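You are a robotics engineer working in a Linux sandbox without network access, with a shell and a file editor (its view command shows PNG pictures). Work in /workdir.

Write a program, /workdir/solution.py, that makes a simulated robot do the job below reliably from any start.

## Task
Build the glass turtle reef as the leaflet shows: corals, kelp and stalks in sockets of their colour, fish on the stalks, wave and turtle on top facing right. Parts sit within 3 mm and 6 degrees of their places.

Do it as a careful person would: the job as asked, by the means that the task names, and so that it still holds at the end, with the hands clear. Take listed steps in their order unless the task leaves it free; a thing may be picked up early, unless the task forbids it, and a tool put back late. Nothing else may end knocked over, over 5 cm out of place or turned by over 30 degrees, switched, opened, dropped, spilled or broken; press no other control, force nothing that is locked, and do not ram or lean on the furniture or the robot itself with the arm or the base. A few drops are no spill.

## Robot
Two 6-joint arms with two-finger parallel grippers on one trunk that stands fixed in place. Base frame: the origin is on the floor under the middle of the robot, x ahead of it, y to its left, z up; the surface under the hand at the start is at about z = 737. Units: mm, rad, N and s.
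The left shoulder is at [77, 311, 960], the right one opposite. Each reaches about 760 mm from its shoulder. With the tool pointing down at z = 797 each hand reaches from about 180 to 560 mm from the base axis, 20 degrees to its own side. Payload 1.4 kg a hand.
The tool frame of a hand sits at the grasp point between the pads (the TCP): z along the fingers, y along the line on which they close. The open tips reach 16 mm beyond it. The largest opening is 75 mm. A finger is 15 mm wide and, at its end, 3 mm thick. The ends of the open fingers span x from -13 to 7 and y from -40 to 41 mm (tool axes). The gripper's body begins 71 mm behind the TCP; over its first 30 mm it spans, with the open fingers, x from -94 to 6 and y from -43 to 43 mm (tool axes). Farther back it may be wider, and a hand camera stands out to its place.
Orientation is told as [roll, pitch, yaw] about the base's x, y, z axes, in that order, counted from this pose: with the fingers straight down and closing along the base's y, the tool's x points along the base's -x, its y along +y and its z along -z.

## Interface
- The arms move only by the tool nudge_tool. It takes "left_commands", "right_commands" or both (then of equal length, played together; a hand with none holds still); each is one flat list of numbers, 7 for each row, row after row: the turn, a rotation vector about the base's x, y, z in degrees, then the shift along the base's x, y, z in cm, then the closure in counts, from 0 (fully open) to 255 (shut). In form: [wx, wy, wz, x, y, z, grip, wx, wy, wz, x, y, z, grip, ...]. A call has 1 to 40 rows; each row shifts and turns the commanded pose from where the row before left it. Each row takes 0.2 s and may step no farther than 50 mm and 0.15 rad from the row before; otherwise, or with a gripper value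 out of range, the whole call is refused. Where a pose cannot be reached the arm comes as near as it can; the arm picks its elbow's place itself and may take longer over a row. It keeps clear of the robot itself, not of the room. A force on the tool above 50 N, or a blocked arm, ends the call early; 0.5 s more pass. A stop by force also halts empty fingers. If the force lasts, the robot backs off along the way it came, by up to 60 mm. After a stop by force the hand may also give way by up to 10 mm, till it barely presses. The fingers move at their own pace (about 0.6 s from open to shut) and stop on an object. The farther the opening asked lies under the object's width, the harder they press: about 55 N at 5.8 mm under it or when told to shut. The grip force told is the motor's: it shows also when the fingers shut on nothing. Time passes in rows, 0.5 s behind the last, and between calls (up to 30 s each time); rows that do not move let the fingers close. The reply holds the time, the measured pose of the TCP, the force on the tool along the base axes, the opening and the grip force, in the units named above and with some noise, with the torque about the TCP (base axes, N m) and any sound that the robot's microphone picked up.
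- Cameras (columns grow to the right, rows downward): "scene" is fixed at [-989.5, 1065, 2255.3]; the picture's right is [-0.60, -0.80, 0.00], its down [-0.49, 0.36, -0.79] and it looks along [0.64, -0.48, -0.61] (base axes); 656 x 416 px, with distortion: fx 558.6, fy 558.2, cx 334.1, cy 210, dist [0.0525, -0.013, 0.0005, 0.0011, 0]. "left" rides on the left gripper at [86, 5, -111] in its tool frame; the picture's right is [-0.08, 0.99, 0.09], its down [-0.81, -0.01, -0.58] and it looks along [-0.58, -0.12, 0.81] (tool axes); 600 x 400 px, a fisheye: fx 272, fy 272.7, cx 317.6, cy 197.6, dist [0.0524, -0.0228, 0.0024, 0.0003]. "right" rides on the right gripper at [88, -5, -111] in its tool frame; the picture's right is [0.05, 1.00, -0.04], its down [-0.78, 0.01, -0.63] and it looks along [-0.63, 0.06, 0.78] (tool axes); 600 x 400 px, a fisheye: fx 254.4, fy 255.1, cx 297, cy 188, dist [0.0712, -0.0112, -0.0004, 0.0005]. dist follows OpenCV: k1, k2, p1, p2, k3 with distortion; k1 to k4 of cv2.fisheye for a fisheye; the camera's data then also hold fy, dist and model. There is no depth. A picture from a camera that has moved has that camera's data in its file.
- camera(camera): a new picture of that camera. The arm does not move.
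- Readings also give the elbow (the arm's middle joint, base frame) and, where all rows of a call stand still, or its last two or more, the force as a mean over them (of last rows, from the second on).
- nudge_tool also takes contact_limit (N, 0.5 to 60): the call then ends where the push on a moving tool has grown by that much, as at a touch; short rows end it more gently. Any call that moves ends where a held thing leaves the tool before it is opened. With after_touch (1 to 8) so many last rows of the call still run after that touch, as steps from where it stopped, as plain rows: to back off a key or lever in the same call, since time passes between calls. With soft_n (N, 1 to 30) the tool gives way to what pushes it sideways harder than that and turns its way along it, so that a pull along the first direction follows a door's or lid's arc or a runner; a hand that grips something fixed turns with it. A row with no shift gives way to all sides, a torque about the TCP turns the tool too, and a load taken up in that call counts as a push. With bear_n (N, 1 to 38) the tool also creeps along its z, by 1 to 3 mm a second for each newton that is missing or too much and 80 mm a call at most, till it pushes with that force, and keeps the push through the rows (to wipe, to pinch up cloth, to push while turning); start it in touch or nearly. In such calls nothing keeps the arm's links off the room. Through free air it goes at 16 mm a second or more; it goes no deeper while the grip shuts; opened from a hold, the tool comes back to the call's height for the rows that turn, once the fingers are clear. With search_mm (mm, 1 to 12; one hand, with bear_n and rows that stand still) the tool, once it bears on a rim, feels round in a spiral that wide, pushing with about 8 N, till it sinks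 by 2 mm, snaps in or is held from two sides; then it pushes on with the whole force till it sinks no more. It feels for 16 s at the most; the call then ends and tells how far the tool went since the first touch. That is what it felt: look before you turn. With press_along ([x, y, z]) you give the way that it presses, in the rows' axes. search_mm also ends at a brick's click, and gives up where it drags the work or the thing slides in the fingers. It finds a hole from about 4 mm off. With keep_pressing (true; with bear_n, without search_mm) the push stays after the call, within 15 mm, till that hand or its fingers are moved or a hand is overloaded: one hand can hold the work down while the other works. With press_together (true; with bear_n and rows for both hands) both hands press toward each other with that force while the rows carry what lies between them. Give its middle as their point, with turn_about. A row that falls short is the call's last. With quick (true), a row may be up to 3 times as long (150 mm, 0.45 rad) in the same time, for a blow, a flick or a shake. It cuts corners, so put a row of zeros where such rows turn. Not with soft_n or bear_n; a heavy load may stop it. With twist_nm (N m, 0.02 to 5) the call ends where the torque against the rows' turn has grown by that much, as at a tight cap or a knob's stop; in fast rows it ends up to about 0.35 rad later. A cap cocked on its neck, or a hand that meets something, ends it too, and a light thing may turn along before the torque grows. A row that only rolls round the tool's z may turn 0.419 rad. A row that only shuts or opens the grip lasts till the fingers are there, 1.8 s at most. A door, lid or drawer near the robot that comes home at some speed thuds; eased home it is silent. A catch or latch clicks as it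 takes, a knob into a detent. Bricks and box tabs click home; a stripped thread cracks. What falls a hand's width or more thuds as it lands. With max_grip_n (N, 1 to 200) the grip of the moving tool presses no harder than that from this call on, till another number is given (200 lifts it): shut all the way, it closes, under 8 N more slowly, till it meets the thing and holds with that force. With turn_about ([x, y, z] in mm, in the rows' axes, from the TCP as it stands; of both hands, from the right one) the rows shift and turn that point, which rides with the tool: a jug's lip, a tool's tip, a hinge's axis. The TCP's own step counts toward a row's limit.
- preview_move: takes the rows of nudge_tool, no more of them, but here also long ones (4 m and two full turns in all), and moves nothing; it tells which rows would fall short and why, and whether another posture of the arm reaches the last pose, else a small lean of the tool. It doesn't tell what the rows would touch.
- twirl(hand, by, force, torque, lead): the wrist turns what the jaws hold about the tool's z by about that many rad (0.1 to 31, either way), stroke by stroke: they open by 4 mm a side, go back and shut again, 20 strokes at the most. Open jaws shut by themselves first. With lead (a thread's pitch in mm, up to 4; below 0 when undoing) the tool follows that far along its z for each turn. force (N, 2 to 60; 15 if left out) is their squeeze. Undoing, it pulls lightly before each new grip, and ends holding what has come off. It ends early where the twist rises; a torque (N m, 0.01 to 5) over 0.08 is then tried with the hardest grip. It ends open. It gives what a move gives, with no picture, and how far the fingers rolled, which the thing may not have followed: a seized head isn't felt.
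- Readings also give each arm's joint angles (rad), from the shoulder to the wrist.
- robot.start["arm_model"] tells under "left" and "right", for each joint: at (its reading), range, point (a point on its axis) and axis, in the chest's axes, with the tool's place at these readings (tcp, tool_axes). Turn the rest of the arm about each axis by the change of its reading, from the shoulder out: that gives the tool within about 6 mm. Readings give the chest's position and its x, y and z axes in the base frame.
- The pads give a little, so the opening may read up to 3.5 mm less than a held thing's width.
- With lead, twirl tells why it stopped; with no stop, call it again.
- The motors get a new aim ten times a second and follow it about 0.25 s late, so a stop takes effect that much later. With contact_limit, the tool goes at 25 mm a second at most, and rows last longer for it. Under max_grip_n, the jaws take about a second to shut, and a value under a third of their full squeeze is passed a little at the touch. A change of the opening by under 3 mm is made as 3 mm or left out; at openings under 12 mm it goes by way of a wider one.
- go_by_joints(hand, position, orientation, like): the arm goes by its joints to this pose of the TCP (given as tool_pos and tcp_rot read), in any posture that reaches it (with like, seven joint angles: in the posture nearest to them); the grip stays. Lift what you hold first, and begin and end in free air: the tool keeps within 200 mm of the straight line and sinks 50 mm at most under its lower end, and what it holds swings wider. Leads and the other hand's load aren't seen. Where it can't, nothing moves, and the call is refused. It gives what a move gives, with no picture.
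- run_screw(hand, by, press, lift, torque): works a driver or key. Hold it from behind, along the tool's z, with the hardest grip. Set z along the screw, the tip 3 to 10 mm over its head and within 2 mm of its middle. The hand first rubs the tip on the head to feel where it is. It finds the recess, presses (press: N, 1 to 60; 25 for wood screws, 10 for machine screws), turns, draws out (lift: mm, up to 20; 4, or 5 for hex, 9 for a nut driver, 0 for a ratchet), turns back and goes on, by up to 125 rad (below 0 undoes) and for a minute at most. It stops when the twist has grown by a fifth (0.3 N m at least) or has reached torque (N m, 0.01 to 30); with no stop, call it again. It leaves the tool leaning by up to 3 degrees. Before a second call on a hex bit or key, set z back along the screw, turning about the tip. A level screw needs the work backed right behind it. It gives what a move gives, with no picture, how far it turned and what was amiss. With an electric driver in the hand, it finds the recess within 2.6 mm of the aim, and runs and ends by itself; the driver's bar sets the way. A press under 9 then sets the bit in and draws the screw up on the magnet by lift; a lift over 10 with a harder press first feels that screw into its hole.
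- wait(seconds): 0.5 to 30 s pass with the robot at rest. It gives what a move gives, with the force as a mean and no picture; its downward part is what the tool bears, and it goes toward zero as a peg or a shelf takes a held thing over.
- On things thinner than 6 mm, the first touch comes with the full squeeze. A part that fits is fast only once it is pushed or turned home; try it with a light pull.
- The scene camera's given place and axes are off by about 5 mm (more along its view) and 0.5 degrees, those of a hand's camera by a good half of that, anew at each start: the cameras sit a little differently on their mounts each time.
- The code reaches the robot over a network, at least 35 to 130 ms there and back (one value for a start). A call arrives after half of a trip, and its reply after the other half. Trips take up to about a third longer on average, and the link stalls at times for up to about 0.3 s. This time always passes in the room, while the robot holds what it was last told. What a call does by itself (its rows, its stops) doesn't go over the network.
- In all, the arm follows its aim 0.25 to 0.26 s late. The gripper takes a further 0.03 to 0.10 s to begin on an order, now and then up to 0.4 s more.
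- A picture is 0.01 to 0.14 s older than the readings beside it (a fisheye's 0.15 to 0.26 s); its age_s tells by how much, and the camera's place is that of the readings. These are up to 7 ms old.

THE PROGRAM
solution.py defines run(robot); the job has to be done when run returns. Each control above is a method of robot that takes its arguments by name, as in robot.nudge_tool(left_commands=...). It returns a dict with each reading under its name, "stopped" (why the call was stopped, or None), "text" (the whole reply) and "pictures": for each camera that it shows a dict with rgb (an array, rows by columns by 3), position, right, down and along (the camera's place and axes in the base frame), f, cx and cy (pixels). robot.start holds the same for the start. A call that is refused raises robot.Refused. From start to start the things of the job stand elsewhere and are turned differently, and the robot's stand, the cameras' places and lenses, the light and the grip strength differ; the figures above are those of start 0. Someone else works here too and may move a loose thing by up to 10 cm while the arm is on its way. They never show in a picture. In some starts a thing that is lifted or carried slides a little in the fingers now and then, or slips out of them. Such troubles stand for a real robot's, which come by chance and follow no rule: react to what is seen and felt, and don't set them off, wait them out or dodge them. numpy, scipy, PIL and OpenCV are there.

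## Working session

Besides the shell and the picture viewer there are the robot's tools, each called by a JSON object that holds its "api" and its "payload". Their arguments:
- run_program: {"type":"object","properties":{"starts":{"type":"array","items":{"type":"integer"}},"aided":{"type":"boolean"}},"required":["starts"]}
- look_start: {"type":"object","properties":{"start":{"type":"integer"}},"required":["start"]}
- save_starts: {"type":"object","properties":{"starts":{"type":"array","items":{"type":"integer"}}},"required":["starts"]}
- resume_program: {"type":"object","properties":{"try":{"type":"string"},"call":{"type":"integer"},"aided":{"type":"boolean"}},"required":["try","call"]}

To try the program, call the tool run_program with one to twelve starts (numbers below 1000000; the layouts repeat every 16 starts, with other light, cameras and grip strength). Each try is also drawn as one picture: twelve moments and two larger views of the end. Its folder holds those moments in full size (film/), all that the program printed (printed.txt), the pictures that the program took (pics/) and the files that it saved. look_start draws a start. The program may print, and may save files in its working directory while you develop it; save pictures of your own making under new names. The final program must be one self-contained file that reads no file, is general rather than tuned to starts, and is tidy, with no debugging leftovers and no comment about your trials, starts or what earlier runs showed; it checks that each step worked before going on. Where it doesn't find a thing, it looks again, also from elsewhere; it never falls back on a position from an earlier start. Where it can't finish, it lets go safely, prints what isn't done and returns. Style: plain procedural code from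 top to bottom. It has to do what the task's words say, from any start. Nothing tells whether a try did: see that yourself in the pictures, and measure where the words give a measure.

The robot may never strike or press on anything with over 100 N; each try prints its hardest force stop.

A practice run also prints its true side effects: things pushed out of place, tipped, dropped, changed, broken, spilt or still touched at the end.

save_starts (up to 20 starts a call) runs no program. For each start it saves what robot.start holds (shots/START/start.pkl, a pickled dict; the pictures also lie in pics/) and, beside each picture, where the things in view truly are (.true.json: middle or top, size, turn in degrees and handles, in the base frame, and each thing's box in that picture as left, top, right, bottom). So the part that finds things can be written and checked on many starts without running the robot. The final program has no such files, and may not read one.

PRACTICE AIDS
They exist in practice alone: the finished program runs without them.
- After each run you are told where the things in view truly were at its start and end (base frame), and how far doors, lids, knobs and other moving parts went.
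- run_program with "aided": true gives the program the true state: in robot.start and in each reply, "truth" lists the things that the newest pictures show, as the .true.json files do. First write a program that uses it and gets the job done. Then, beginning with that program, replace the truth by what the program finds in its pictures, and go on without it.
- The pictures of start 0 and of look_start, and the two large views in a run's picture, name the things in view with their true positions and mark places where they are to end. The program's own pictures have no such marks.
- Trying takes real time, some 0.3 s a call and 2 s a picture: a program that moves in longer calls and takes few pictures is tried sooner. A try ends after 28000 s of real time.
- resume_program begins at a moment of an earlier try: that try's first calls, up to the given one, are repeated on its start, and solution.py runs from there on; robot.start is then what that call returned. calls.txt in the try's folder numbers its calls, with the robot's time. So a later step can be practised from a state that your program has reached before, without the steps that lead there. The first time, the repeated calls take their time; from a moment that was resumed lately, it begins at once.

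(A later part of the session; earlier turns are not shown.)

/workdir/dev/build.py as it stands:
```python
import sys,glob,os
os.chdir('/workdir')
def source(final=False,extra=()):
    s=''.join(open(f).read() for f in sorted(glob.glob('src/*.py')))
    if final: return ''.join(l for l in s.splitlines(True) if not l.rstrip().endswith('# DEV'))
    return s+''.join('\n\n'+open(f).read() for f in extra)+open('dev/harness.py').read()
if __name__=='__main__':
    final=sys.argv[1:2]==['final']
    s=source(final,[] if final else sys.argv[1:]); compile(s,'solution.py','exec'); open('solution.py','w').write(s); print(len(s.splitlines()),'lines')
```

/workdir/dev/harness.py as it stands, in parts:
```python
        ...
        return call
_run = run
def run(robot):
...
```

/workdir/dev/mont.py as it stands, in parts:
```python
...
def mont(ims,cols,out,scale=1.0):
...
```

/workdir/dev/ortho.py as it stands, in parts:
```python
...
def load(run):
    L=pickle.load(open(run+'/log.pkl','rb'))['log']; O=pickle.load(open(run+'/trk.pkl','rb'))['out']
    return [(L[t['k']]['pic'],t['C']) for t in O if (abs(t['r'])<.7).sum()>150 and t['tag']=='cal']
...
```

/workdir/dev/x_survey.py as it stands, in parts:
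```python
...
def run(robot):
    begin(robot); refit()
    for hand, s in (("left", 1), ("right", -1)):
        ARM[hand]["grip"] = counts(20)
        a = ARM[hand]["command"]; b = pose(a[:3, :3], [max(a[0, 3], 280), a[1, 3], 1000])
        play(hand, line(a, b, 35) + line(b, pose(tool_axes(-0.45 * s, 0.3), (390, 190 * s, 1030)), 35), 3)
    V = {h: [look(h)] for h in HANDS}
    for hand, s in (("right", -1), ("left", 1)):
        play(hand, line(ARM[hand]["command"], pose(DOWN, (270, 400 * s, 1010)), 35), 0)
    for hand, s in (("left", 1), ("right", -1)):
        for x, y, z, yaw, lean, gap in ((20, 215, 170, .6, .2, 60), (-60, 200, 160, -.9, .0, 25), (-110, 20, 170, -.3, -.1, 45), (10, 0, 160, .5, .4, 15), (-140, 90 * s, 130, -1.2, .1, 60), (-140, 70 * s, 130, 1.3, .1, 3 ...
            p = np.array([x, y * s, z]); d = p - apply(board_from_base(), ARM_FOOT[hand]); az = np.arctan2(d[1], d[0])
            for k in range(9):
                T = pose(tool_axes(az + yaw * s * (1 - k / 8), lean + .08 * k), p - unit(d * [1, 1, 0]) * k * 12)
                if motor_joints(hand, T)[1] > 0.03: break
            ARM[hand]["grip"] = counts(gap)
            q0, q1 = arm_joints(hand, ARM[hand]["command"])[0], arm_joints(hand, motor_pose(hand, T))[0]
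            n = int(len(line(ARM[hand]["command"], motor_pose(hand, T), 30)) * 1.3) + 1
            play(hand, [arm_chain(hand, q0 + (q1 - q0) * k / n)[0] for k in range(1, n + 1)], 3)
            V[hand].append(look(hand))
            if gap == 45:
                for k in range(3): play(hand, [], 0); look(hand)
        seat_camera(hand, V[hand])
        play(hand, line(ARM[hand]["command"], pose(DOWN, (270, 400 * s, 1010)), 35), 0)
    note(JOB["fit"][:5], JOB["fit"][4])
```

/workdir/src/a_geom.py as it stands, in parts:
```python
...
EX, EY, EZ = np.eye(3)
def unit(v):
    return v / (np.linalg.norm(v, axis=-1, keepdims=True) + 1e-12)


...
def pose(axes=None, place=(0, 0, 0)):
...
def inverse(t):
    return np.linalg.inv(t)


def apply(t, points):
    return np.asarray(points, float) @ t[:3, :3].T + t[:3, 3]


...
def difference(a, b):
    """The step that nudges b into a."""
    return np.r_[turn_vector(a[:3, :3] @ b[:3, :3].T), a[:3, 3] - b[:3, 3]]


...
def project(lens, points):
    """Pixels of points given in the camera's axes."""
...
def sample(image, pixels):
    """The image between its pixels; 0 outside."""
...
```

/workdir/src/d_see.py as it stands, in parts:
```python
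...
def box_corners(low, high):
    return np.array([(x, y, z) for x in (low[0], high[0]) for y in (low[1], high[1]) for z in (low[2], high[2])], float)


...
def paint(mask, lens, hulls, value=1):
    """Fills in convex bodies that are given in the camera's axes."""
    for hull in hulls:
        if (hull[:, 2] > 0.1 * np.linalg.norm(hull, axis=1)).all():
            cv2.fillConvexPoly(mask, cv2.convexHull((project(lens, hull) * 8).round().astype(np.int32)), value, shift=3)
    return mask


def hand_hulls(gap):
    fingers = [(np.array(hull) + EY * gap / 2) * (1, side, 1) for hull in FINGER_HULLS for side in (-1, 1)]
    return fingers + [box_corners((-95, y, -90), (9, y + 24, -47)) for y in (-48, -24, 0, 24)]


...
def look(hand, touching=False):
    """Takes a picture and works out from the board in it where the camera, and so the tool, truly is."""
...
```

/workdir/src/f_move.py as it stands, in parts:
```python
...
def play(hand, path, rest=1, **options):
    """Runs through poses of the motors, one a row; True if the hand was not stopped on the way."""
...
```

```bash
cd /workdir; grep -v " move" runs/009_start16/notes.txt; grep -v " move" runs/009_start17/notes.txt | tail -22; grep -E "seat|real" runs/009_start18/notes.txt; grep move runs/009_start16/notes.txt | head -8; python3 -c "
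import json;b=json.load(open('dev/boards.json'));print(b['0'],b['1'],b['2'])"; tail -2 runs/009_start18/notes.txt
```

```text
[3] look left 571/631 S [  2.21  -2.94 -15.11 -10.3  -55.9    0.42] 
[4] look right 554/716 S [-0.88  1.    6.01 19.34  7.81  2.41] 
[8] look left 260/284 S [ 0.11 -0.21 -0.14  1.43 -2.29 -0.46] 
[10] look left 219/249  [-0.04  0.16  0.06  0.44 -1.1  -1.26] 
[12] look left 437/476  [ 0.09 -0.13 -0.1  -2.78 -0.56 -0.69] 
[14] look left 439/474  [-0.04 -0.04 -0.08 -0.62 -0.59 -0.02] 
[16] look left 438/473  [-0.03 -0.03 -0.06 -0.4  -0.42 -0.02] 
[18] look left 437/473  [-0.02 -0.03 -0.05 -0.31 -0.31 -0.02] 
[20] look left 367/421  [ 0.03 -0.17 -0.1   0.11  0.28  0.52] 
[22] look left 483/523  [0.19 0.02 0.08 0.26 1.68 0.19] 
[24] look left 431/563  [ 0.08  0.04 -0.01  0.32  1.04  0.31] 
[24] seat left [-2.8   1.33  0.38] kin [-1.78  1.32 -0.17] bloom 0.57 438 0.34
[27] look right 303/333  [-0.31 -0.21 -0.13 -2.27  1.61  2.69] 
[29] look right 375/454  [-0.03 -0.15 -0.35 -0.68 -4.45  0.84] 
[31] look right 511/617  [-0.65 -0.11 -0.03  0.13 -1.79 -1.21] 
[33] look right 511/615  [-0.25 -0.03  0.04  0.23 -0.52 -0.33] 
[35] look right 511/613  [-0.09  0.01  0.04  0.03 -0.11 -0.09] 
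[37] look right 509/611  [-0.05  0.01  0.03  0.02 -0.08 -0.05] 
[39] look right 426/584  [-0.02 -0.   -0.07  0.18 -0.92 -0.39] 
[41] look right 354/458  [ 0.09 -0.09 -0.13  1.42 -2.74  0.91] 
[43] look right 349/522  [-0.07  0.08  0.07  0.92 -1.75 -0.51] 
[43] seat right [ 0.01 -1.28 -5.05] kin [ 1.48 -0.84 -3.57] bloom 0.45 450 0.33
[44] [512.13  78.19 748.18   0.23   1.01] 1.01495205987704
[44] real 72 s cpu 7 s
[8] look left 303/333 S [-0.74  0.35  0.09 -9.48  4.03  1.09] 
[10] look left 264/317  [ 0.11 -0.01  0.05  1.76 -0.16 -0.93] 
[12] look left 488/556  [-0.1  -0.15 -0.14 -0.66 -0.68 -0.98] 
[14] look left 485/553  [-0.08 -0.11 -0.11  0.05 -0.35 -0.42] 
[16] look left 480/552  [-0.06 -0.09 -0.09  0.06 -0.22 -0.28] 
[18] look left 478/552  [-0.04 -0.08 -0.08  0.03 -0.19 -0.26] 
[20] look left 503/601  [-0.04 -0.02 -0.13  0.06 -0.48 -0.26] 
[22] look left 537/613  [ 0.23  0.05  0.07 -0.15  0.68 -0.26] 
[24] look left 430/563  [-0.03  0.1   0.04  0.49  0.43  0.25] 
[24] seat left [-2.4   3.86  0.49] kin [-1.    4.64 -1.04] bloom 0.11 447 0.42
[27] look right 306/329  [-0.3  -0.27  0.23 -4.11  5.56  0.39] 
[29] look right 240/277  [ 0.06  0.59 -0.03  0.84 -0.92  1.16] 
[31] look right 424/497  [-0.28  0.04  0.09 -1.54 -0.07 -1.2 ] 
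[33] look right 420/498  [-0.09  0.01  0.08 -0.65  0.39 -0.26] 
[35] look right 419/498  [-0.05  0.01  0.06 -0.37  0.26 -0.13] 
[37] look right 418/497  [-0.04  0.02  0.04 -0.26  0.21 -0.04] 
[39] look right 399/483  [-0.08  0.03 -0.08  0.38 -1.26 -1.43] 
[41] look right 223/312  [-0.1  -0.06 -0.11  2.03 -2.58 -0.46] 
[43] look right 408/657  [-0.14  0.14  0.13 -0.1  -1.09 -0.8 ] 
[43] seat right [ 4.79 -2.79 -6.02] kin [ 6.43 -2.49 -2.64] bloom 0.64 430 0.37
[44] [445.89  48.85 755.68   0.01   0.98] 0.9752111886592603
[44] real 72 s cpu 7 s
[24] seat left [-2.81 -1.34 -1.01] kin [-1.84 -1.04 -2.01] bloom 0.39 433 0.33
[43] seat right [-1.54  0.87 -3.28] kin [-0.89  0.96 -4.28] bloom 0.39 419 0.29
[44] real 71 s cpu 6 s
[1]  move left 10 at [-82.45 191.16 273.1 ] lag [ 1.7 -1.2  1.5] 0.5 F [0.0, 0.0, -1.2] gap 19.4 0.0  
[2]  move right 13 at [ -81.65 -190.24  273.89] lag [ 1.2 -0.6  0.7] 0.5 F [-1.7, -0.8, -0.3] gap 20.0 0.1  
[5]  move right 7 at [-343.23 -414.41  267.57] lag [ 1.3  0.  -1. ] 0.3 F [-0.8, 0.8, -1.1] gap 20.0 0.0  
[6]  move left 7 at [-168.8   370.47  264.63] lag [-3.5  2.4 -2.9] 0.5 F [-1.1, 0.4, -0.6] gap 19.4 0.1  
[7]  move left 15 at [ 18.56 214.49 169.89] lag [1.38 0.82 0.08] 0.5 F [-2.3, -0.1, -0.7] gap 59.5 0.0  
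[9]  move left 26 at [-60.14 198.91 159.55] lag [-0.04  1.08  0.48] 0.5 F [1.1, -0.6, 0.0] gap 24.5 0.0  
[11]  move left 11 at [-118.26   26.91  170.5 ] lag [-0.43  1.58 -0.49] 0.7 F [-2.2, 1.1, -0.4] gap 44.5 0.1  
[13]  move left 1 at [-122.08   26.3   170.75] lag [-0.43  1.58 -0.49] 0.7 F [-2.6, 2.0, -0.5] gap 44.5 0.0  
[514.8550585031154, 76.50946808702605, 0.22559141878894007, 1.016986165128895] [438.57949809135965, 49.15366701675063, 0.011288569704538873, 0.9792673273520172] [443.19663651292007, -2.3402774997834515, 0.056492104058305175, 0.9918085203313024]
[44] [435.12   0.69 748.62   0.06   0.99] 0.9876549996850346
[44] real 71 s cpu 6 s
```

```bash
cd /workdir; ls runs/009_start16/pics | head -60 | tr '\n' ' '; cat dev/mont.py; python3 -c "
import sys,glob;sys.path.insert(0,'dev')
from mont import mont
f=sorted(glob.glob('runs/009_start17/pics/*.png'))
print(len(f))
mont([f[i] for i in (7,12,13,16,21,22)],3,'tmp/m.png',0.8)"
```

```text
000_left.json 000_left.png 000_right.json 000_right.png 000_scene.json 000_scene.png 004_left.json 004_left.png 005_right.json 005_right.png 010_left.json 010_left.png 013_left.json 013_left.png 015_left.json 015_left.png 017_left.json 017_left.png 019_left.json 019_left.png 022_left.json 022_left.png 025_left.json 025_left.png 028_left.json 028_left.png 031_left.json 031_left.png 035_right.json 035_right.png 038_right.json 038_right.png 040_right.json 040_right.png 042_right.json 042_right.png 045_right.json 045_right.png 047_right.json 047_right.png 049_right.json 049_right.png 052_right.json 052_right.png 055_right.json 055_right.png import pickle,sys,cv2,numpy as np
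def mont(ims,cols,out,scale=1.0):
    ims=[cv2.resize(i,None,fx=scale,fy=scale,interpolation=cv2.INTER_CUBIC if scale>1 else cv2.INTER_AREA) for i in ims]
    h=max(i.shape[0] for i in ims); w=max(i.shape[1] for i in ims)
    rows=(len(ims)+cols-1)//cols
    M=np.zeros((rows*h,cols*w,3),np.uint8)
    for k,i in enumerate(ims):
        if i.ndim==2: i=np.dstack([i]*3)
        M[k//cols*h:k//cols*h+i.shape[0],k%cols*w:k%cols*w+i.shape[1]]=i
    cv2.imwrite(out,M[...,::-1])
if __name__=='__main__':
    L=pickle.load(open(sys.argv[1]+'/log.pkl','rb'))['log']
    idx=[int(x) for x in sys.argv[2].split(',')]
    ims=[]
    for k in idx:
        im=L[k]['pic']['rgb']
        if L[k]['cam']!='scene': im=im[::-1,::-1]
        im=im.copy(); cv2.putText(im,f"{k} {L[k]['tag']}",(5,15),0,0.5,(255,255,0),1); ims.append(im)
    mont(ims,int(sys.argv[3]),'tmp/v.png',float(sys.argv[4]))
23Traceback (most recent call last):
  File "<string>", line 6, in <module>
    mont([f[i] for i in (7,12,13,16,21,22)],3,'tmp/m.png',0.8)
    ~~~~^^^^^^^^^^^^^^^^^^^^^^^^^^^^^^^^^^^^^^^^^^^^^^^^^^^^^^
  File "/workdir/dev/mont.py", line 3, in mont
    ims=[cv2.resize(i,None,fx=scale,fy=scale,interpolation=cv2.INTER_CUBIC if scale>1 else cv2.INTER_AREA) for i in ims]
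         ~~~~~~~~~~^^^^^^^^^^^^^^^^^^^^^^^^^^^^^^^^^^^^^^^^^^^^^^^^^^^^^^^^^^^^^^^^^^^^^^^^^^^^^^^^^^^^^^^
cv2.error: OpenCV(4.12.0) :-1: error: (-5:Bad argument) in function 'resize'
> Overload resolution failed:
>  - src is not a numpy array, neither a scalar
>  - Expected Ptr<cv::UMat> for argument 'src'
```

View /workdir/tmp/m.png

```text
The path /workdir/tmp/m.png does not exist. Please provide a valid path.
```

```bash
cd /workdir; cat > dev/lib.py <<'EOF'
import sys,glob,pickle,cv2,json,os,numpy as np
sys.path.insert(0,'/workdir/dev'); os.chdir('/workdir')
from mont import mont
import build
exec(build.source(False,[]).replace('_run = run','_run = globals().get("run")'),globals())
def load(run):
    """views of a run with their rgb"""
    if not os.path.isdir(str(run)): run=sorted(glob.glob(f'runs/*_start{run}/rec.pkl'))[-1][:-8]
    R=pickle.load(open(run+'/rec.pkl','rb'))
    f=[x for x in sorted(glob.glob(run+'/pics/*.png'),key=lambda s:int(os.path.basename(s).split('_')[0])) if '/000_' not in x]
    cams=[i for i,c in enumerate(R['calls']) if c[0]=='camera']
    for v in R['views']:
        v['file']=f[cams.index(v['n']-1)]
        v['rgb']=cv2.imread(v['file'])[...,::-1].copy()
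    return R
def label(im,t):
    im=np.ascontiguousarray(im); cv2.putText(im,str(t),(3,12),0,0.45,(255,255,0),1); return im
EOF
python3 -c "
exec(open('dev/lib.py').read())
V=load(17)['views'];print(len(V))
mont([label(V[i]['rgb'][::-1,::-1],i) for i in (4,9,10,13,18,19)],3,'tmp/m.png',0.8)"
```

```text
20
```

View /workdir/tmp/m.png

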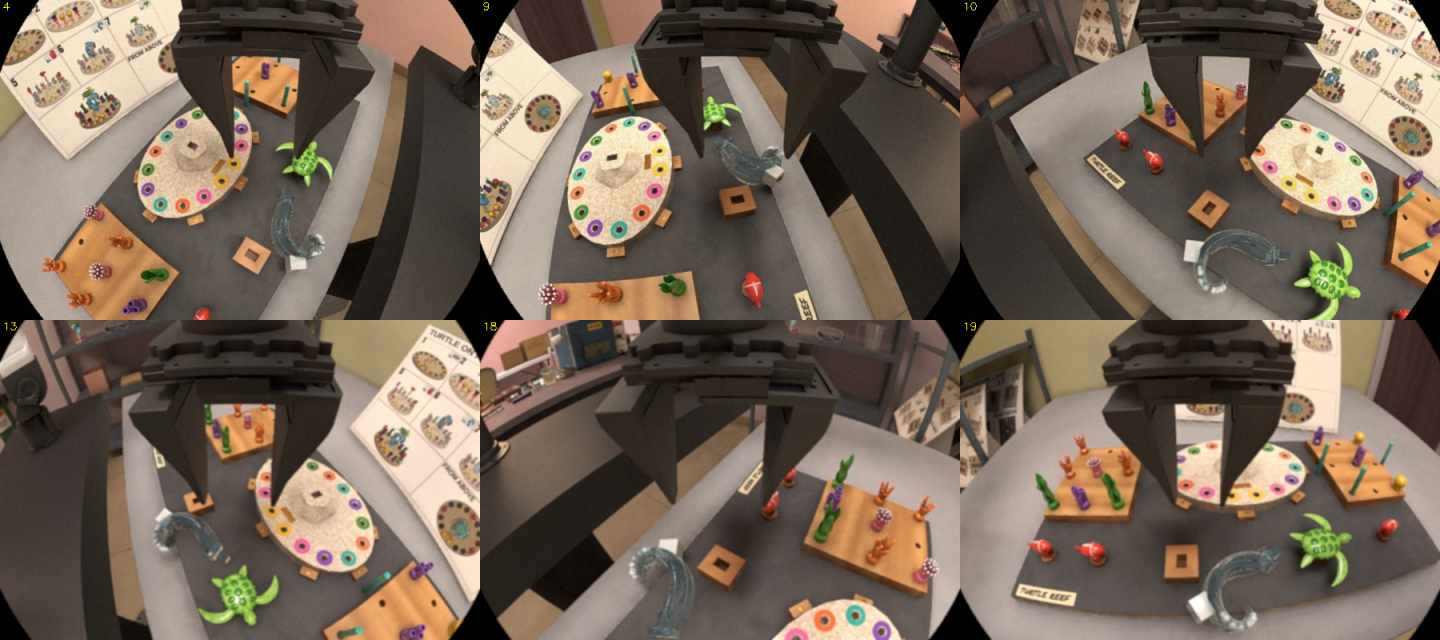

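```bash
cd /workdir; python3 - <<'EOF'
s=open('dev/x_survey.py').read()
s=s.replace('''            if gap == 45:
                for k in range(3): play(hand, [], 0); look(hand)
''','')
open('dev/x_survey.py','w').write(s)
EOF
python3 dev/build.py dev/x_survey.py
python3 -c "
exec(open('dev/lib.py').read())
for s in (16,17,18):
    V=load(s)['views']
    for a in (4,13):
        for k in (1,2,3): print(s,a,difference(pose(V[a+k]['camera'][:3,:3],V[a+k]['camera'][:3,3]/V[a+k]['size']),pose(V[a]['camera'][:3,:3],V[a]['camera'][:3,3]/V[a]['size']))*[57,57,57,1,1,1])
"
```

```text
645 lines
16 4 [-0.   -0.01  0.    0.19 -0.12 -0.4 ]
16 4 [-0.   -0.01  0.01  0.2  -0.18 -0.5 ]
16 4 [-0.   -0.02  0.    0.19 -0.19 -0.55]
16 13 [ 0.   -0.   -0.   -0.04 -0.02  0.01]
16 13 [-0.01 -0.   -0.   -0.04  0.03  0.03]
16 13 [-0.    0.   -0.   -0.02 -0.    0.03]
17 4 [ 0.   -0.   -0.   -0.01 -0.02 -0.01]
17 4 [ 0.   -0.   -0.   -0.05  0.03  0.07]
17 4 [ 0.   -0.01 -0.01 -0.1   0.03  0.08]
17 13 [-0.01  0.   -0.01 -0.02  0.09  0.05]
17 13 [-0.01 -0.   -0.01 -0.    0.11 -0.04]
17 13 [-0.02  0.   -0.01  0.03  0.16  0.02]
18 4 [ 0.01  0.    0.    0.24 -0.2  -0.45]
18 4 [ 0.01  0.   -0.    0.26 -0.21 -0.45]
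18 4 [ 0.    0.    0.    0.27 -0.19 -0.46]
18 13 [-0.02 -0.   -0.01  0.05  0.14 -0.12]
18 13 [-0.02 -0.   -0.01  0.06  0.14 -0.15]
18 13 [-0.02  0.   -0.01  0.08  0.16 -0.15]
```

{"api": "run_program", "payload": {"starts": [19,20,21,22,23,24,25,26,27,28,29,30]}}

```text
start 19: the program ran to its end; ended at 81 s after 32 calls; force stops 0; side effects: none; picture: runs/010_start19/film.png
truly, at the start (base frame, mm): brain coral middle [394.0, -201.0, 783.0], turned 62.0 degrees; anemone middle [378.0, 282.0, 785.0], turned 31.0 degrees; tube sponge middle [380.0, 231.0, 787.0], turned -138.0 degrees; fish stalk middle [461.0, -199.0, 793.0], turned -167.0 degrees; staghorn coral middle [376.0, 332.0, 788.0], turned 24.0 degrees; kelp frond middle [512.0, 236.0, 798.0], turned -22.0 degrees; tube sponge middle [443.0, 334.0, 787.0], turned -27.0 degrees; fish stalk middle [441.0, -79.0, 790.0], turned 140.0 degrees; staghorn coral middle [446.0, 233.0, 788.0], turned 92.0 degrees; kelp frond middle [509.0, 336.0, 798.0], turned -169.0 degrees; tube sponge middle [459.0, -149.0, 787.0], turned 21.0 degrees; fish stalk middle [391.0, -101.0, 793.0], turned 98.0 degrees; staghorn coral middle [524.0, -97.0, 788.0], turned -171.0 degrees; anemone middle [444.0, 284.0, 785.0], turned 102.0 degrees; brain coral middle [527.0, -197.0, 783.0], turned 169.0 degrees; little fish middle [305.0, 317.0, 779.0], turned -88.0 degrees
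truly, at the end (base frame, mm): brain coral middle [394.0, -201.0, 783.0], turned 62.0 degrees; anemone middle [378.0, 282.0, 785.0], turned 31.0 degrees; tube sponge middle [380.0, 231.0, 787.0], turned -138.0 degrees; fish stalk middle [461.0, -199.0, 793.0], turned -167.0 degrees; staghorn coral middle [376.0, 332.0, 788.0], turned 24.0 degrees; kelp frond middle [512.0, 236.0, 798.0], turned -22.0 degrees; tube sponge middle [443.0, 334.0, 787.0], turned -27.0 degrees; fish stalk middle [441.0, -79.0, 790.0], turned 140.0 degrees; staghorn coral middle [446.0, 233.0, 788.0], turned 92.0 degrees; kelp frond middle [509.0, 336.0, 798.0], turned -169.0 degrees; tube sponge middle [459.0, -149.0, 787.0], turned 21.0 degrees; fish stalk middle [391.0, -101.0, 793.0], turned 98.0 degrees; staghorn coral middle [524.0, -97.0, 788.0], turned -171.0 degrees; anemone middle [444.0, 284.0, 785.0], turned 102.0 degrees; brain coral middle [527.0, -197.0, 783.0], turned 169.0 degrees; little fish middle [305.0, 317.0, 779.0], turned -88.0 degrees

start 20: the program ran to its end; ended at 80 s after 32 calls; force stops 0; side effects: none; picture: runs/010_start20/film.png
truly, at the start (base frame, mm): brain coral middle [524.0, 370.0, 769.0], turned -140.0 degrees; anemone middle [507.0, 468.0, 772.0], turned -20.0 degrees; tube sponge middle [581.0, 49.0, 773.0], turned -25.0 degrees; fish stalk middle [533.0, -60.0, 780.0], turned -120.0 degrees; staghorn coral middle [452.0, 408.0, 774.0], turned -110.0 degrees; kelp frond middle [387.0, 397.0, 785.0], turned 93.0 degrees; tube sponge middle [460.0, 359.0, 773.0], turned -24.0 degrees; fish stalk middle [516.0, 38.0, 780.0], turned 149.0 degrees; staghorn coral middle [525.0, -11.0, 774.0], turned 150.0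 degrees; kelp frond middle [443.0, 457.0, 785.0], turned -103.0 degrees; tube sponge middle [469.0, -71.0, 773.0], turned -7.0 degrees; fish stalk middle [452.0, 48.0, 777.0], turned -100.0 degrees; staghorn coral middle [396.0, 348.0, 774.0], turned -110.0 degrees; anemone middle [379.0, 445.0, 772.0], turned -119.0 degrees; brain coral middle [597.0, -48.0, 769.0], turned -94.0 degrees; little fish middle [312.0, 421.0, 766.0], turned -80.0 degrees
truly, at the end (base frame, mm): brain coral middle [524.0, 370.0, 769.0], turned -140.0 degrees; anemone middle [507.0, 468.0, 772.0], turned -20.0 degrees; tube sponge middle [581.0, 49.0, 773.0], turned -25.0 degrees; fish stalk middle [533.0, -60.0, 780.0], turned -120.0 degrees; staghorn coral middle [452.0, 408.0, 774.0], turned -110.0 degrees; kelp frond middle [387.0, 397.0, 785.0], turned 93.0 degrees; tube sponge middle [460.0, 359.0, 773.0], turned -24.0 degrees; fish stalk middle [516.0, 38.0, 780.0], turned 149.0 degrees; staghorn coral middle [525.0, -11.0, 774.0], turned 150.0 degrees; kelp frond middle [443.0, 457.0, 785.0], turned -103.0 degrees; tube sponge middle [469.0, -71.0, 773.0], turned -7.0 degrees; fish stalk middle [452.0, 48.0, 777.0], turned -100.0 degrees; staghorn coral middle [396.0, 348.0, 774.0], turned -110.0 degrees; anemone middle [379.0, 445.0, 772.0], turned -119.0 degrees; brain coral middle [597.0, -48.0, 769.0], turned -94.0 degrees; little fish middle [312.0, 421.0, 766.0], turned -80.0 degrees

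start 21: the program ran to its end; ended at 85 s after 32 calls; force stops 0; side effects: none; picture: runs/010_start21/film.png
truly, at the start (base frame, mm): brain coral middle [509.0, 112.0, 776.0], turned 125.0 degrees; anemone middle [550.0, 1.0, 778.0], turned 89.0 degrees; tube sponge middle [423.0, 30.0, 780.0], turned -114.0 degrees; fish stalk middle [391.0, -401.0, 786.0], turned -39.0 degrees; staghorn coral middle [477.0, -319.0, 781.0], turned -30.0 degrees; kelp frond middle [455.0, -415.0, 791.0], turned 94.0 degrees; tube sponge middle [327.0, -386.0, 780.0], turned 135.0 degrees; fish stalk middle [413.0, -304.0, 786.0], turned 59.0 degrees; staghorn coral middle [486.0, 15.0, 781.0], turned 67.0 degrees; kelp frond middle [497.0, 64.0, 791.0], turned 123.0 degrees; tube sponge middle [402.0, -353.0, 780.0], turned -119.0 degrees; fish stalk middle [349.0, -289.0, 786.0], turned 131.0 degrees; staghorn coral middle [445.0, 127.0, 781.0], turned -173.0 degrees; anemone middle [572.0, 97.0, 778.0], turned -41.0 degrees; brain coral middle [434.0, 78.0, 776.0], turned 130.0 degrees; little fish middle [374.0, 130.0, 773.0], turned -103.0 degrees
truly, at the end (base frame, mm): brain coral middle [509.0, 112.0, 776.0], turned 125.0 degrees; anemone middle [550.0, 1.0, 778.0], turned 89.0 degrees; tube sponge middle [423.0, 30.0, 780.0], turned -114.0 degrees; fish stalk middle [391.0, -401.0, 786.0], turned -39.0 degrees; staghorn coral middle [477.0, -319.0, 781.0], turned -30.0 degrees; kelp frond middle [455.0, -415.0, 791.0], turned 94.0 degrees; tube sponge middle [327.0, -386.0, 780.0], turned 135.0 degrees; fish stalk middle [413.0, -304.0, 786.0], turned 59.0 degrees; staghorn coral middle [486.0, 15.0, 781.0], turned 67.0 degrees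; kelp frond middle [497.0, 64.0, 791.0], turned 123.0 degrees; tube sponge middle [402.0, -353.0, 780.0], turned -119.0 degrees; fish stalk middle [349.0, -289.0, 786.0], turned 131.0 degrees; staghorn coral middle [445.0, 127.0, 781.0], turned -173.0 degrees; anemone middle [572.0, 97.0, 778.0], turned -41.0 degrees; brain coral middle [434.0, 78.0, 776.0], turned 130.0 degrees; little fish middle [374.0, 130.0, 773.0], turned -103.0 degrees

start 22: the program ran to its end; ended at 84 s after 32 calls; force stops 0; side effects: none; picture: runs/010_start22/film.png
truly, at the start (base frame, mm): brain coral middle [523.0, 110.0, 769.0], turned 65.0 degrees; anemone middle [459.0, 122.0, 771.0], turned -122.0 degrees; tube sponge middle [377.0, 37.0, 773.0], turned -145.0 degrees; fish stalk middle [364.0, -390.0, 779.0], turned 23.0 degrees; staghorn coral middle [300.0, -379.0, 774.0], turned -80.0 degrees; kelp frond middle [395.0, 134.0, 784.0], turned 79.0 degrees; tube sponge middle [441.0, 25.0, 773.0], turned 169.0 degrees; fish stalk middle [394.0, -277.0, 776.0], turned 101.0 degrees; staghorn coral middle [445.0, -306.0, 774.0], turned 148.0 degrees; kelp frond middle [386.0, 86.0, 784.0], turned 63.0 degrees; tube sponge middle [372.0, -343.0, 773.0], turned 146.0 degrees; fish stalk middle [318.0, -282.0, 779.0], turned -46.0 degrees; staghorn coral middle [505.0, 14.0, 774.0], turned -119.0 degrees; anemone middle [427.0, -402.0, 771.0], turned 0.0 degrees; brain coral middle [450.0, 74.0, 769.0], turned -94.0 degrees; little fish middle [324.0, 135.0, 765.0], turned -101.0 degrees
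truly, at the end (base frame, mm): brain coral middle [523.0, 110.0, 769.0], turned 65.0 degrees; anemone middle [459.0, 122.0, 771.0], turned -122.0 degrees; tube sponge middle [377.0, 37.0, 773.0], turned -145.0 degrees; fish stalk middle [364.0, -390.0, 779.0], turned 23.0 degrees; staghorn coral middle [300.0, -379.0, 774.0], turned -80.0 degrees; kelp frond middle [395.0, 134.0, 784.0], turned 79.0 degrees; tube sponge middle [441.0, 25.0, 773.0], turned 169.0 degrees; fish stalk middle [394.0, -277.0, 776.0], turned 101.0 degrees; staghorn coral middle [445.0, -306.0, 774.0], turned 148.0 degrees; kelp frond middle [386.0, 86.0, 784.0], turned 63.0 degrees; tube sponge middle [372.0, -343.0, 773.0], turned 146.0 degrees; fish stalk middle [318.0, -282.0, 779.0], turned -46.0 degrees; staghorn coral middle [505.0, 14.0, 774.0], turned -119.0 degrees; anemone middle [427.0, -402.0, 771.0], turned 0.0 degrees; brain coral middle [450.0, 74.0, 769.0], turned -94.0 degrees; little fish middle [324.0, 135.0, 765.0], turned -101.0 degrees

start 23: the program ran to its end; ended at 85 s after 32 calls; force stops 0; side effects: none; picture: runs/010_start23/film.png
truly, at the start (base frame, mm): brain coral middle [439.0, -411.0, 774.0], turned 47.0 degrees; anemone middle [308.0, -387.0, 776.0], turned -118.0 degrees; tube sponge middle [518.0, 16.0, 778.0], turned -25.0 degrees; fish stalk middle [373.0, -399.0, 785.0], turned 175.0 degrees; staghorn coral middle [387.0, 40.0, 779.0], turned -65.0 degrees; kelp frond middle [471.0, 127.0, 790.0], turned 51.0 degrees; tube sponge middle [452.0, 27.0, 778.0], turned -33.0 degrees; fish stalk middle [392.0, -300.0, 785.0], turned -159.0 degrees; staghorn coral middle [405.0, 139.0, 779.0], turned -108.0 degrees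; kelp frond middle [382.0, -350.0, 790.0], turned 82.0 degrees; tube sponge middle [396.0, 90.0, 778.0], turned -140.0 degrees; fish stalk middle [308.0, -271.0, 782.0], turned -78.0 degrees; staghorn coral middle [461.0, 78.0, 779.0], turned 105.0 degrees; anemone middle [536.0, 115.0, 776.0], turned 70.0 degrees; brain coral middle [457.0, -313.0, 774.0], turned -133.0 degrees; little fish middle [332.0, 140.0, 771.0], turned -100.0 degrees
truly, at the end (base frame, mm): brain coral middle [439.0, -411.0, 774.0], turned 47.0 degrees; anemone middle [308.0, -387.0, 776.0], turned -118.0 degrees; tube sponge middle [518.0, 16.0, 778.0], turned -25.0 degrees; fish stalk middle [373.0, -399.0, 785.0], turned 175.0 degrees; staghorn coral middle [387.0, 40.0, 779.0], turned -65.0 degrees; kelp frond middle [471.0, 127.0, 790.0], turned 51.0 degrees; tube sponge middle [452.0, 27.0, 778.0], turned -33.0 degrees; fish stalk middle [392.0, -300.0, 785.0], turned -159.0 degrees; staghorn coral middle [405.0, 139.0, 779.0], turned -108.0 degrees; kelp frond middle [382.0, -350.0, 790.0], turned 82.0 degrees; tube sponge middle [396.0, 90.0, 778.0], turned -140.0 degrees; fish stalk middle [308.0, -271.0, 782.0], turned -78.0 degrees; staghorn coral middle [461.0, 78.0, 779.0], turned 105.0 degrees; anemone middle [536.0, 115.0, 776.0], turned 70.0 degrees; brain coral middle [457.0, -313.0, 774.0], turned -133.0 degrees; little fish middle [332.0, 140.0, 771.0], turned -100.0 degrees

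start 24: the program ran to its end; ended at 82 s after 32 calls; force stops 0; side effects: none; picture: runs/010_start24/film.png
truly, at the start (base frame, mm): brain coral middle [435.0, -325.0, 783.0], turned -108.0 degrees; anemone middle [626.0, 86.0, 785.0], turned 17.0 degrees; tube sponge middle [581.0, -244.0, 787.0], turned 162.0 degrees; fish stalk middle [501.0, -334.0, 793.0], turned 173.0 degrees; staghorn coral middle [567.0, -343.0, 788.0], turned -89.0 degrees; kelp frond middle [560.0, 95.0, 798.0], turned 44.0 degrees; tube sponge middle [508.0, 205.0, 787.0], turned -109.0 degrees; fish stalk middle [524.0, -211.0, 790.0], turned 165.0 degrees; staghorn coral middle [494.0, 105.0, 788.0], turned 6.0 degrees; kelp frond middle [501.0, 155.0, 798.0], turned 52.0 degrees; tube sponge middle [574.0, 196.0, 787.0], turned -169.0 degrees; fish stalk middle [438.0, -201.0, 790.0], turned 77.0 degrees; staghorn coral middle [508.0, -285.0, 788.0], turned 85.0 degrees; anemone middle [640.0, 186.0, 785.0], turned -145.0 degrees; brain coral middle [567.0, 146.0, 783.0], turned -176.0 degrees; little fish middle [436.0, 202.0, 779.0], turned -98.0 degrees
truly, at the end (base frame, mm): brain coral middle [435.0, -325.0, 783.0], turned -108.0 degrees; anemone middle [626.0, 86.0, 785.0], turned 17.0 degrees; tube sponge middle [581.0, -244.0, 787.0], turned 162.0 degrees; fish stalk middle [501.0, -334.0, 793.0], turned 173.0 degrees; staghorn coral middle [567.0, -343.0, 788.0], turned -89.0 degrees; kelp frond middle [560.0, 95.0, 798.0], turned 44.0 degrees; tube sponge middle [508.0, 205.0, 787.0], turned -109.0 degrees; fish stalk middle [524.0, -211.0, 790.0], turned 165.0 degrees; staghorn coral middle [494.0, 105.0, 788.0], turned 6.0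 degrees; kelp frond middle [501.0, 155.0, 798.0], turned 52.0 degrees; tube sponge middle [574.0, 196.0, 787.0], turned -169.0 degrees; fish stalk middle [438.0, -201.0, 790.0], turned 77.0 degrees; staghorn coral middle [508.0, -285.0, 788.0], turned 85.0 degrees; anemone middle [640.0, 186.0, 785.0], turned -145.0 degrees; brain coral middle [567.0, 146.0, 783.0], turned -176.0 degrees; little fish middle [436.0, 202.0, 779.0], turned -98.0 degrees

start 25: the program ran to its end; ended at 82 s after 32 calls; force stops 0; side effects: none; picture: runs/010_start25/film.png
truly, at the start (base frame, mm): brain coral middle [484.0, -139.0, 785.0], turned -105.0 degrees; anemone middle [347.0, 333.0, 787.0], turned 107.0 degrees; tube sponge middle [346.0, 382.0, 789.0], turned 5.0 degrees; fish stalk middle [418.0, -140.0, 795.0], turned -40.0 degrees; staghorn coral middle [412.0, 383.0, 790.0], turned 50.0 degrees; kelp frond middle [353.0, -141.0, 800.0], turned 25.0 degrees; tube sponge middle [478.0, 285.0, 789.0], turned 163.0 degrees; fish stalk middle [417.0, -41.0, 795.0], turned 124.0 degrees; staghorn coral middle [348.0, 284.0, 790.0], turned -108.0 degrees; kelp frond middle [418.0, -91.0, 800.0], turned 165.0 degrees; tube sponge middle [413.0, 284.0, 789.0], turned -159.0 degrees; fish stalk middle [352.0, -42.0, 795.0], turned -131.0 degrees; staghorn coral middle [482.0, -41.0, 790.0], turned 112.0 degrees; anemone middle [412.0, 334.0, 787.0], turned -106.0 degrees; brain coral middle [477.0, 384.0, 785.0], turned 122.0 degrees; little fish middle [277.0, 369.0, 782.0], turned -89.0 degrees
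truly, at the end (base frame, mm): brain coral middle [484.0, -139.0, 785.0], turned -105.0 degrees; anemone middle [347.0, 333.0, 787.0], turned 107.0 degrees; tube sponge middle [346.0, 382.0, 789.0], turned 5.0 degrees; fish stalk middle [418.0, -140.0, 795.0], turned -40.0 degrees; staghorn coral middle [412.0, 383.0, 790.0], turned 50.0 degrees; kelp frond middle [353.0, -141.0, 800.0], turned 25.0 degrees; tube sponge middle [478.0, 285.0, 789.0], turned 163.0 degrees; fish stalk middle [417.0, -41.0, 795.0], turned 124.0 degrees; staghorn coral middle [348.0, 284.0, 790.0], turned -108.0 degrees; kelp frond middle [418.0, -91.0, 800.0], turned 165.0 degrees; tube sponge middle [413.0, 284.0, 789.0], turned -159.0 degrees; fish stalk middle [352.0, -42.0, 795.0], turned -131.0 degrees; staghorn coral middle [482.0, -41.0, 790.0], turned 112.0 degrees; anemone middle [412.0, 334.0, 787.0], turned -106.0 degrees; brain coral middle [477.0, 384.0, 785.0], turned 122.0 degrees; little fish middle [277.0, 369.0, 782.0], turned -89.0 degrees

start 26: the program ran to its end; ended at 82 s after 32 calls; force stops 0; side effects: none; picture: runs/010_start26/film.png
truly, at the start (base frame, mm): brain coral middle [477.0, -278.0, 773.0], turned 28.0 degrees; anemone middle [617.0, -277.0, 776.0], turned -176.0 degrees; tube sponge middle [616.0, -172.0, 778.0], turned 169.0 degrees; fish stalk middle [547.0, -278.0, 784.0], turned -41.0 degrees; staghorn coral middle [474.0, 177.0, 779.0], turned -50.0 degrees; kelp frond middle [613.0, 284.0, 790.0], turned -18.0 degrees; tube sponge middle [613.0, 178.0, 778.0], turned -156.0 degrees; fish stalk middle [553.0, -148.0, 781.0], turned 17.0 degrees; staghorn coral middle [473.0, 230.0, 779.0], turned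 -135.0 degrees; kelp frond middle [543.0, 177.0, 790.0], turned -132.0 degrees; tube sponge middle [546.0, -225.0, 778.0], turned -56.0 degrees; fish stalk middle [476.0, -173.0, 784.0], turned -124.0 degrees; staghorn coral middle [473.0, 283.0, 779.0], turned -152.0 degrees; anemone middle [543.0, 283.0, 776.0], turned -57.0 degrees; brain coral middle [543.0, 230.0, 773.0], turned -87.0 degrees; little fish middle [398.0, 269.0, 770.0], turned -90.0 degrees
truly, at the end (base frame, mm): brain coral middle [477.0, -278.0, 773.0], turned 28.0 degrees; anemone middle [617.0, -277.0, 776.0], turned -176.0 degrees; tube sponge middle [616.0, -172.0, 778.0], turned 169.0 degrees; fish stalk middle [547.0, -278.0, 784.0], turned -41.0 degrees; staghorn coral middle [474.0, 177.0, 779.0], turned -50.0 degrees; kelp frond middle [613.0, 284.0, 790.0], turned -18.0 degrees; tube sponge middle [613.0, 178.0, 778.0], turned -156.0 degrees; fish stalk middle [553.0, -148.0, 781.0], turned 17.0 degrees; staghorn coral middle [473.0, 230.0, 779.0], turned -135.0 degrees; kelp frond middle [543.0, 177.0, 790.0], turned -132.0 degrees; tube sponge middle [546.0, -225.0, 778.0], turned -56.0 degrees; fish stalk middle [476.0, -173.0, 784.0], turned -124.0 degrees; staghorn coral middle [473.0, 283.0, 779.0], turned -152.0 degrees; anemone middle [543.0, 283.0, 776.0], turned -57.0 degrees; brain coral middle [543.0, 230.0, 773.0], turned -87.0 degrees; little fish middle [398.0, 269.0, 770.0], turned -90.0 degrees

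start 27: the program ran to its end; ended at 43 s after 32 calls; force stops 0; side effects: none; picture: runs/010_start27/film.png
truly, at the start (base frame, mm): brain coral middle [354.0, 212.0, 787.0], turned 118.0 degrees; anemone middle [488.0, 166.0, 789.0], turned 23.0 degrees; tube sponge middle [419.0, 264.0, 791.0], turned -170.0 degrees; fish stalk middle [435.0, -264.0, 797.0], turned 179.0 degrees; staghorn coral middle [498.0, -163.0, 792.0], turned -177.0 degrees; kelp frond middle [353.0, 262.0, 802.0], turned 9.0 degrees; tube sponge middle [422.0, 164.0, 791.0], turned 160.0 degrees; fish stalk middle [446.0, -142.0, 794.0], turned 115.0 degrees; staghorn coral middle [420.0, 214.0, 792.0], turned -67.0 degrees; kelp frond middle [433.0, -215.0, 802.0], turned 37.0 degrees; tube sponge middle [356.0, 162.0, 791.0], turned 58.0 degrees; fish stalk middle [366.0, -167.0, 797.0], turned -67.0 degrees; staghorn coral middle [485.0, 266.0, 792.0], turned -107.0 degrees; anemone middle [501.0, -262.0, 789.0], turned -48.0 degrees; brain coral middle [369.0, -266.0, 787.0], turned 97.0 degrees; little fish middle [283.0, 247.0, 783.0], turned -88.0 degrees
truly, at the end (base frame, mm): brain coral middle [355.0, 212.0, 787.0], turned 118.0 degrees; anemone middle [488.0, 166.0, 789.0], turned 23.0 degrees; tube sponge middle [419.0, 264.0, 791.0], turned -170.0 degrees; fish stalk middle [435.0, -264.0, 797.0], turned 179.0 degrees; staghorn coral middle [498.0, -163.0, 792.0], turned -177.0 degrees; kelp frond middle [353.0, 262.0, 802.0], turned 9.0 degrees; tube sponge middle [422.0, 164.0, 791.0], turned 160.0 degrees; fish stalk middle [446.0, -142.0, 794.0], turned 115.0 degrees; staghorn coral middle [420.0, 214.0, 792.0], turned -67.0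 degrees; kelp frond middle [433.0, -215.0, 802.0], turned 37.0 degrees; tube sponge middle [356.0, 162.0, 791.0], turned 58.0 degrees; fish stalk middle [366.0, -167.0, 797.0], turned -67.0 degrees; staghorn coral middle [485.0, 266.0, 792.0], turned -107.0 degrees; anemone middle [501.0, -262.0, 789.0], turned -48.0 degrees; brain coral middle [369.0, -266.0, 787.0], turned 97.0 degrees; little fish middle [283.0, 247.0, 783.0], turned -88.0 degrees

start 28: the program ran to its end; ended at 81 s after 32 calls; force stops 0; side effects: none; picture: runs/010_start28/film.png
truly, at the start (base frame, mm): brain coral middle [561.0, 283.0, 778.0], turned -17.0 degrees; anemone middle [474.0, 367.0, 780.0], turned 32.0 degrees; tube sponge middle [420.0, 304.0, 782.0], turned 146.0 degrees; fish stalk middle [587.0, -155.0, 788.0], turned -151.0 degrees; staghorn coral middle [485.0, 318.0, 783.0], turned -171.0 degrees; kelp frond middle [431.0, 255.0, 793.0], turned -148.0 degrees; tube sponge middle [577.0, -106.0, 782.0], turned -106.0 degrees; fish stalk middle [566.0, -56.0, 788.0], turned -171.0 degrees; staghorn coral middle [496.0, 268.0, 783.0], turned 92.0 degrees; kelp frond middle [522.0, -169.0, 793.0], turned -30.0 degrees; tube sponge middle [409.0, 353.0, 782.0], turned 13.0 degrees; fish stalk middle [482.0, -75.0, 785.0], turned 16.0 degrees; staghorn coral middle [539.0, 381.0, 783.0], turned 79.0 degrees; anemone middle [631.0, -43.0, 780.0], turned -152.0 degrees; brain coral middle [652.0, -141.0, 778.0], turned 15.0 degrees; little fish middle [342.0, 326.0, 774.0], turned -88.0 degrees
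truly, at the end (base frame, mm): brain coral middle [561.0, 283.0, 778.0], turned -17.0 degrees; anemone middle [474.0, 367.0, 780.0], turned 32.0 degrees; tube sponge middle [420.0, 304.0, 782.0], turned 146.0 degrees; fish stalk middle [587.0, -155.0, 788.0], turned -151.0 degrees; staghorn coral middle [485.0, 318.0, 783.0], turned -171.0 degrees; kelp frond middle [431.0, 255.0, 793.0], turned -148.0 degrees; tube sponge middle [577.0, -106.0, 782.0], turned -106.0 degrees; fish stalk middle [566.0, -56.0, 788.0], turned -171.0 degrees; staghorn coral middle [496.0, 268.0, 783.0], turned 92.0 degrees; kelp frond middle [522.0, -169.0, 793.0], turned -30.0 degrees; tube sponge middle [409.0, 353.0, 782.0], turned 13.0 degrees; fish stalk middle [482.0, -75.0, 785.0], turned 16.0 degrees; staghorn coral middle [539.0, 381.0, 783.0], turned 79.0 degrees; anemone middle [631.0, -43.0, 780.0], turned -152.0 degrees; brain coral middle [652.0, -141.0, 778.0], turned 15.0 degrees; little fish middle [342.0, 326.0, 774.0], turned -88.0 degrees

start 29: the program ran to its end; ended at 25 s after 32 calls; force stops 0; side effects: none; picture: runs/010_start29/film.png
truly, at the start (base frame, mm): brain coral middle [365.0, -241.0, 786.0], turned 16.0 degrees; anemone middle [461.0, 211.0, 788.0], turned -102.0 degrees; tube sponge middle [326.0, 199.0, 790.0], turned -4.0 degrees; fish stalk middle [432.0, -235.0, 796.0], turned 166.0 degrees; staghorn coral middle [452.0, 314.0, 791.0], turned 12.0 degrees; kelp frond middle [394.0, 205.0, 802.0], turned -112.0 degrees; tube sponge middle [317.0, 302.0, 790.0], turned -28.0 degrees; fish stalk middle [423.0, -132.0, 796.0], turned 137.0 degrees; staghorn coral middle [384.0, 308.0, 791.0], turned -119.0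 degrees; kelp frond middle [491.0, -127.0, 802.0], turned 5.0 degrees; tube sponge middle [428.0, -184.0, 790.0], turned -70.0 degrees; fish stalk middle [332.0, -132.0, 794.0], turned 82.0 degrees; staghorn coral middle [500.0, -229.0, 791.0], turned 108.0 degrees; anemone middle [389.0, 256.0, 788.0], turned 138.0 degrees; brain coral middle [321.0, 251.0, 786.0], turned -156.0 degrees; little fish middle [246.0, 283.0, 782.0], turned -85.0 degrees
truly, at the end (base frame, mm): brain coral middle [365.0, -241.0, 786.0], turned 16.0 degrees; anemone middle [461.0, 211.0, 788.0], turned -102.0 degrees; tube sponge middle [326.0, 199.0, 790.0], turned -4.0 degrees; fish stalk middle [432.0, -235.0, 796.0], turned 166.0 degrees; staghorn coral middle [452.0, 314.0, 791.0], turned 12.0 degrees; kelp frond middle [394.0, 205.0, 802.0], turned -112.0 degrees; tube sponge middle [317.0, 302.0, 790.0], turned -28.0 degrees; fish stalk middle [423.0, -132.0, 796.0], turned 137.0 degrees; staghorn coral middle [384.0, 308.0, 791.0], turned -119.0 degrees; kelp frond middle [491.0, -127.0, 802.0], turned 5.0 degrees; tube sponge middle [428.0, -184.0, 790.0], turned -70.0 degrees; fish stalk middle [332.0, -132.0, 794.0], turned 82.0 degrees; staghorn coral middle [500.0, -229.0, 791.0], turned 108.0 degrees; anemone middle [389.0, 256.0, 788.0], turned 138.0 degrees; brain coral middle [321.0, 251.0, 786.0], turned -156.0 degrees; little fish middle [246.0, 283.0, 782.0], turned -85.0 degrees

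start 30: the program ran to its end; ended at 83 s after 32 calls; force stops 0; side effects: none; picture: runs/010_start30/film.png
truly, at the start (base frame, mm): brain coral middle [357.0, 156.0, 773.0], turned -96.0 degrees; anemone middle [489.0, 95.0, 776.0], turned 140.0 degrees; tube sponge middle [464.0, -245.0, 778.0], turned -11.0 degrees; fish stalk middle [389.0, -363.0, 781.0], turned -115.0 degrees; staghorn coral middle [496.0, 198.0, 779.0], turned -137.0 degrees; kelp frond middle [393.0, -292.0, 789.0], turned 118.0 degrees; tube sponge middle [421.0, 99.0, 778.0], turned 148.0 degrees; fish stalk middle [396.0, -240.0, 784.0], turned 25.0 degrees; staghorn coral middle [321.0, -338.0, 779.0], turned 4.0 degrees; kelp frond middle [353.0, 105.0, 789.0], turned -47.0 degrees; tube sponge middle [361.0, 207.0, 778.0], turned -117.0 degrees; fish stalk middle [306.0, -247.0, 781.0], turned -47.0 degrees; staghorn coral middle [457.0, -348.0, 779.0], turned 104.0 degrees; anemone middle [425.0, 151.0, 776.0], turned -79.0 degrees; brain coral middle [429.0, 202.0, 773.0], turned -98.0 degrees; little fish middle [287.0, 200.0, 770.0], turned -94.0 degrees
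truly, at the end (base frame, mm): brain coral middle [357.0, 156.0, 773.0], turned -96.0 degrees; anemone middle [489.0, 95.0, 776.0], turned 140.0 degrees; tube sponge middle [464.0, -245.0, 778.0], turned -11.0 degrees; fish stalk middle [389.0, -363.0, 781.0], turned -115.0 degrees; staghorn coral middle [496.0, 198.0, 779.0], turned -137.0 degrees; kelp frond middle [393.0, -292.0, 789.0], turned 118.0 degrees; tube sponge middle [421.0, 99.0, 778.0], turned 148.0 degrees; fish stalk middle [396.0, -240.0, 784.0], turned 25.0 degrees; staghorn coral middle [321.0, -338.0, 779.0], turned 4.0 degrees; kelp frond middle [353.0, 105.0, 789.0], turned -47.0 degrees; tube sponge middle [361.0, 207.0, 778.0], turned -117.0 degrees; fish stalk middle [306.0, -247.0, 781.0], turned -47.0 degrees; staghorn coral middle [457.0, -348.0, 779.0], turned 104.0 degrees; anemone middle [425.0, 151.0, 776.0], turned -79.0 degrees; brain coral middle [429.0, 202.0, 773.0], turned -98.0 degrees; little fish middle [287.0, 200.0, 770.0], turned -94.0 degrees
```

```bash
cd /workdir; cat >> dev/lib.py <<'EOF'
def plane(v,origin,ex,ey,half,res):
    """picture of the plane origin+ex*u+ey*w (u right, w up), true mm"""
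    hx,hy=(half,half) if np.isscalar(half) else half
    u,w=np.meshgrid(np.arange(-hx,hx,1/res),np.arange(hy,-hy,-1/res))
    P=np.asarray(origin,float)+u[...,None]*np.asarray(ex,float)+w[...,None]*np.asarray(ey,float)
    px=project(v,apply(inverse(v['camera']),P)).astype(np.float32)
    return cv2.remap(v.get('show',v['rgb']),px,None,cv2.INTER_CUBIC)
def top(v,origin,half,res): return plane(v,origin,(0,-1,0),(1,0,0),half,res)
def facing(v,p):
    d=unit(np.asarray(p,float)-v['camera'][:3,3]); ex=unit(np.cross(d,EZ)); return ex,np.cross(ex,d)
def crop(v,p,half,res): return plane(v,p,*facing(v,p),half,res)
def grid(im,res,step=10):
    im=im.copy(); h,w=im.shape[:2]
    for k in range(-40,41):
        for j in range(-40,41):
            cv2.circle(im,(int(w/2+k*step*res),int(h/2+j*step*res)),2 if k==j==0 else 1,(255,0,0) if k*j==0 else (255,255,0),-1)
    return im
def sight(v):
    rows, columns = np.indices(v["rgb"].shape[:2])
    hidden = (np.hypot(columns - v["cx"], rows - v["cy"]) > 1.1 * v["f"]).astype(np.uint8)
    hulls = hand_hulls(v['gap']) + [box_corners((-80, -36, -150), (-8, 36, -80))]
    return 1 - cv2.dilate(paint(hidden, v, [apply(inverse(v['seat']), hull) for hull in hulls]), np.ones((3, 3)))
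EOF
python3 -c "
exec(open('dev/lib.py').read())
ims=[]
for s in range(16,31):
    V=load(s)['views']
    P=np.array([(x,y,10) for x in range(-230,-80,10) for y in range(-20,180,10)])
    sc=[sample(sight(v).astype(np.float32),project(v,apply(inverse(v['camera']),P))).mean()*abs(unit(v['camera'][:3,3]-[-150,80,0])[2])**2/np.linalg.norm(v['camera'][:3,3]-[-150,80,0])**.5 for v in V]
    k=int(np.argmax(sc)); ims.append(label(top(V[k],(-150,80,15),(130,100),1.15),f'{s} v{k}'))
mont(ims,5,'tmp/m.png')"
```

```text
(no output)
```

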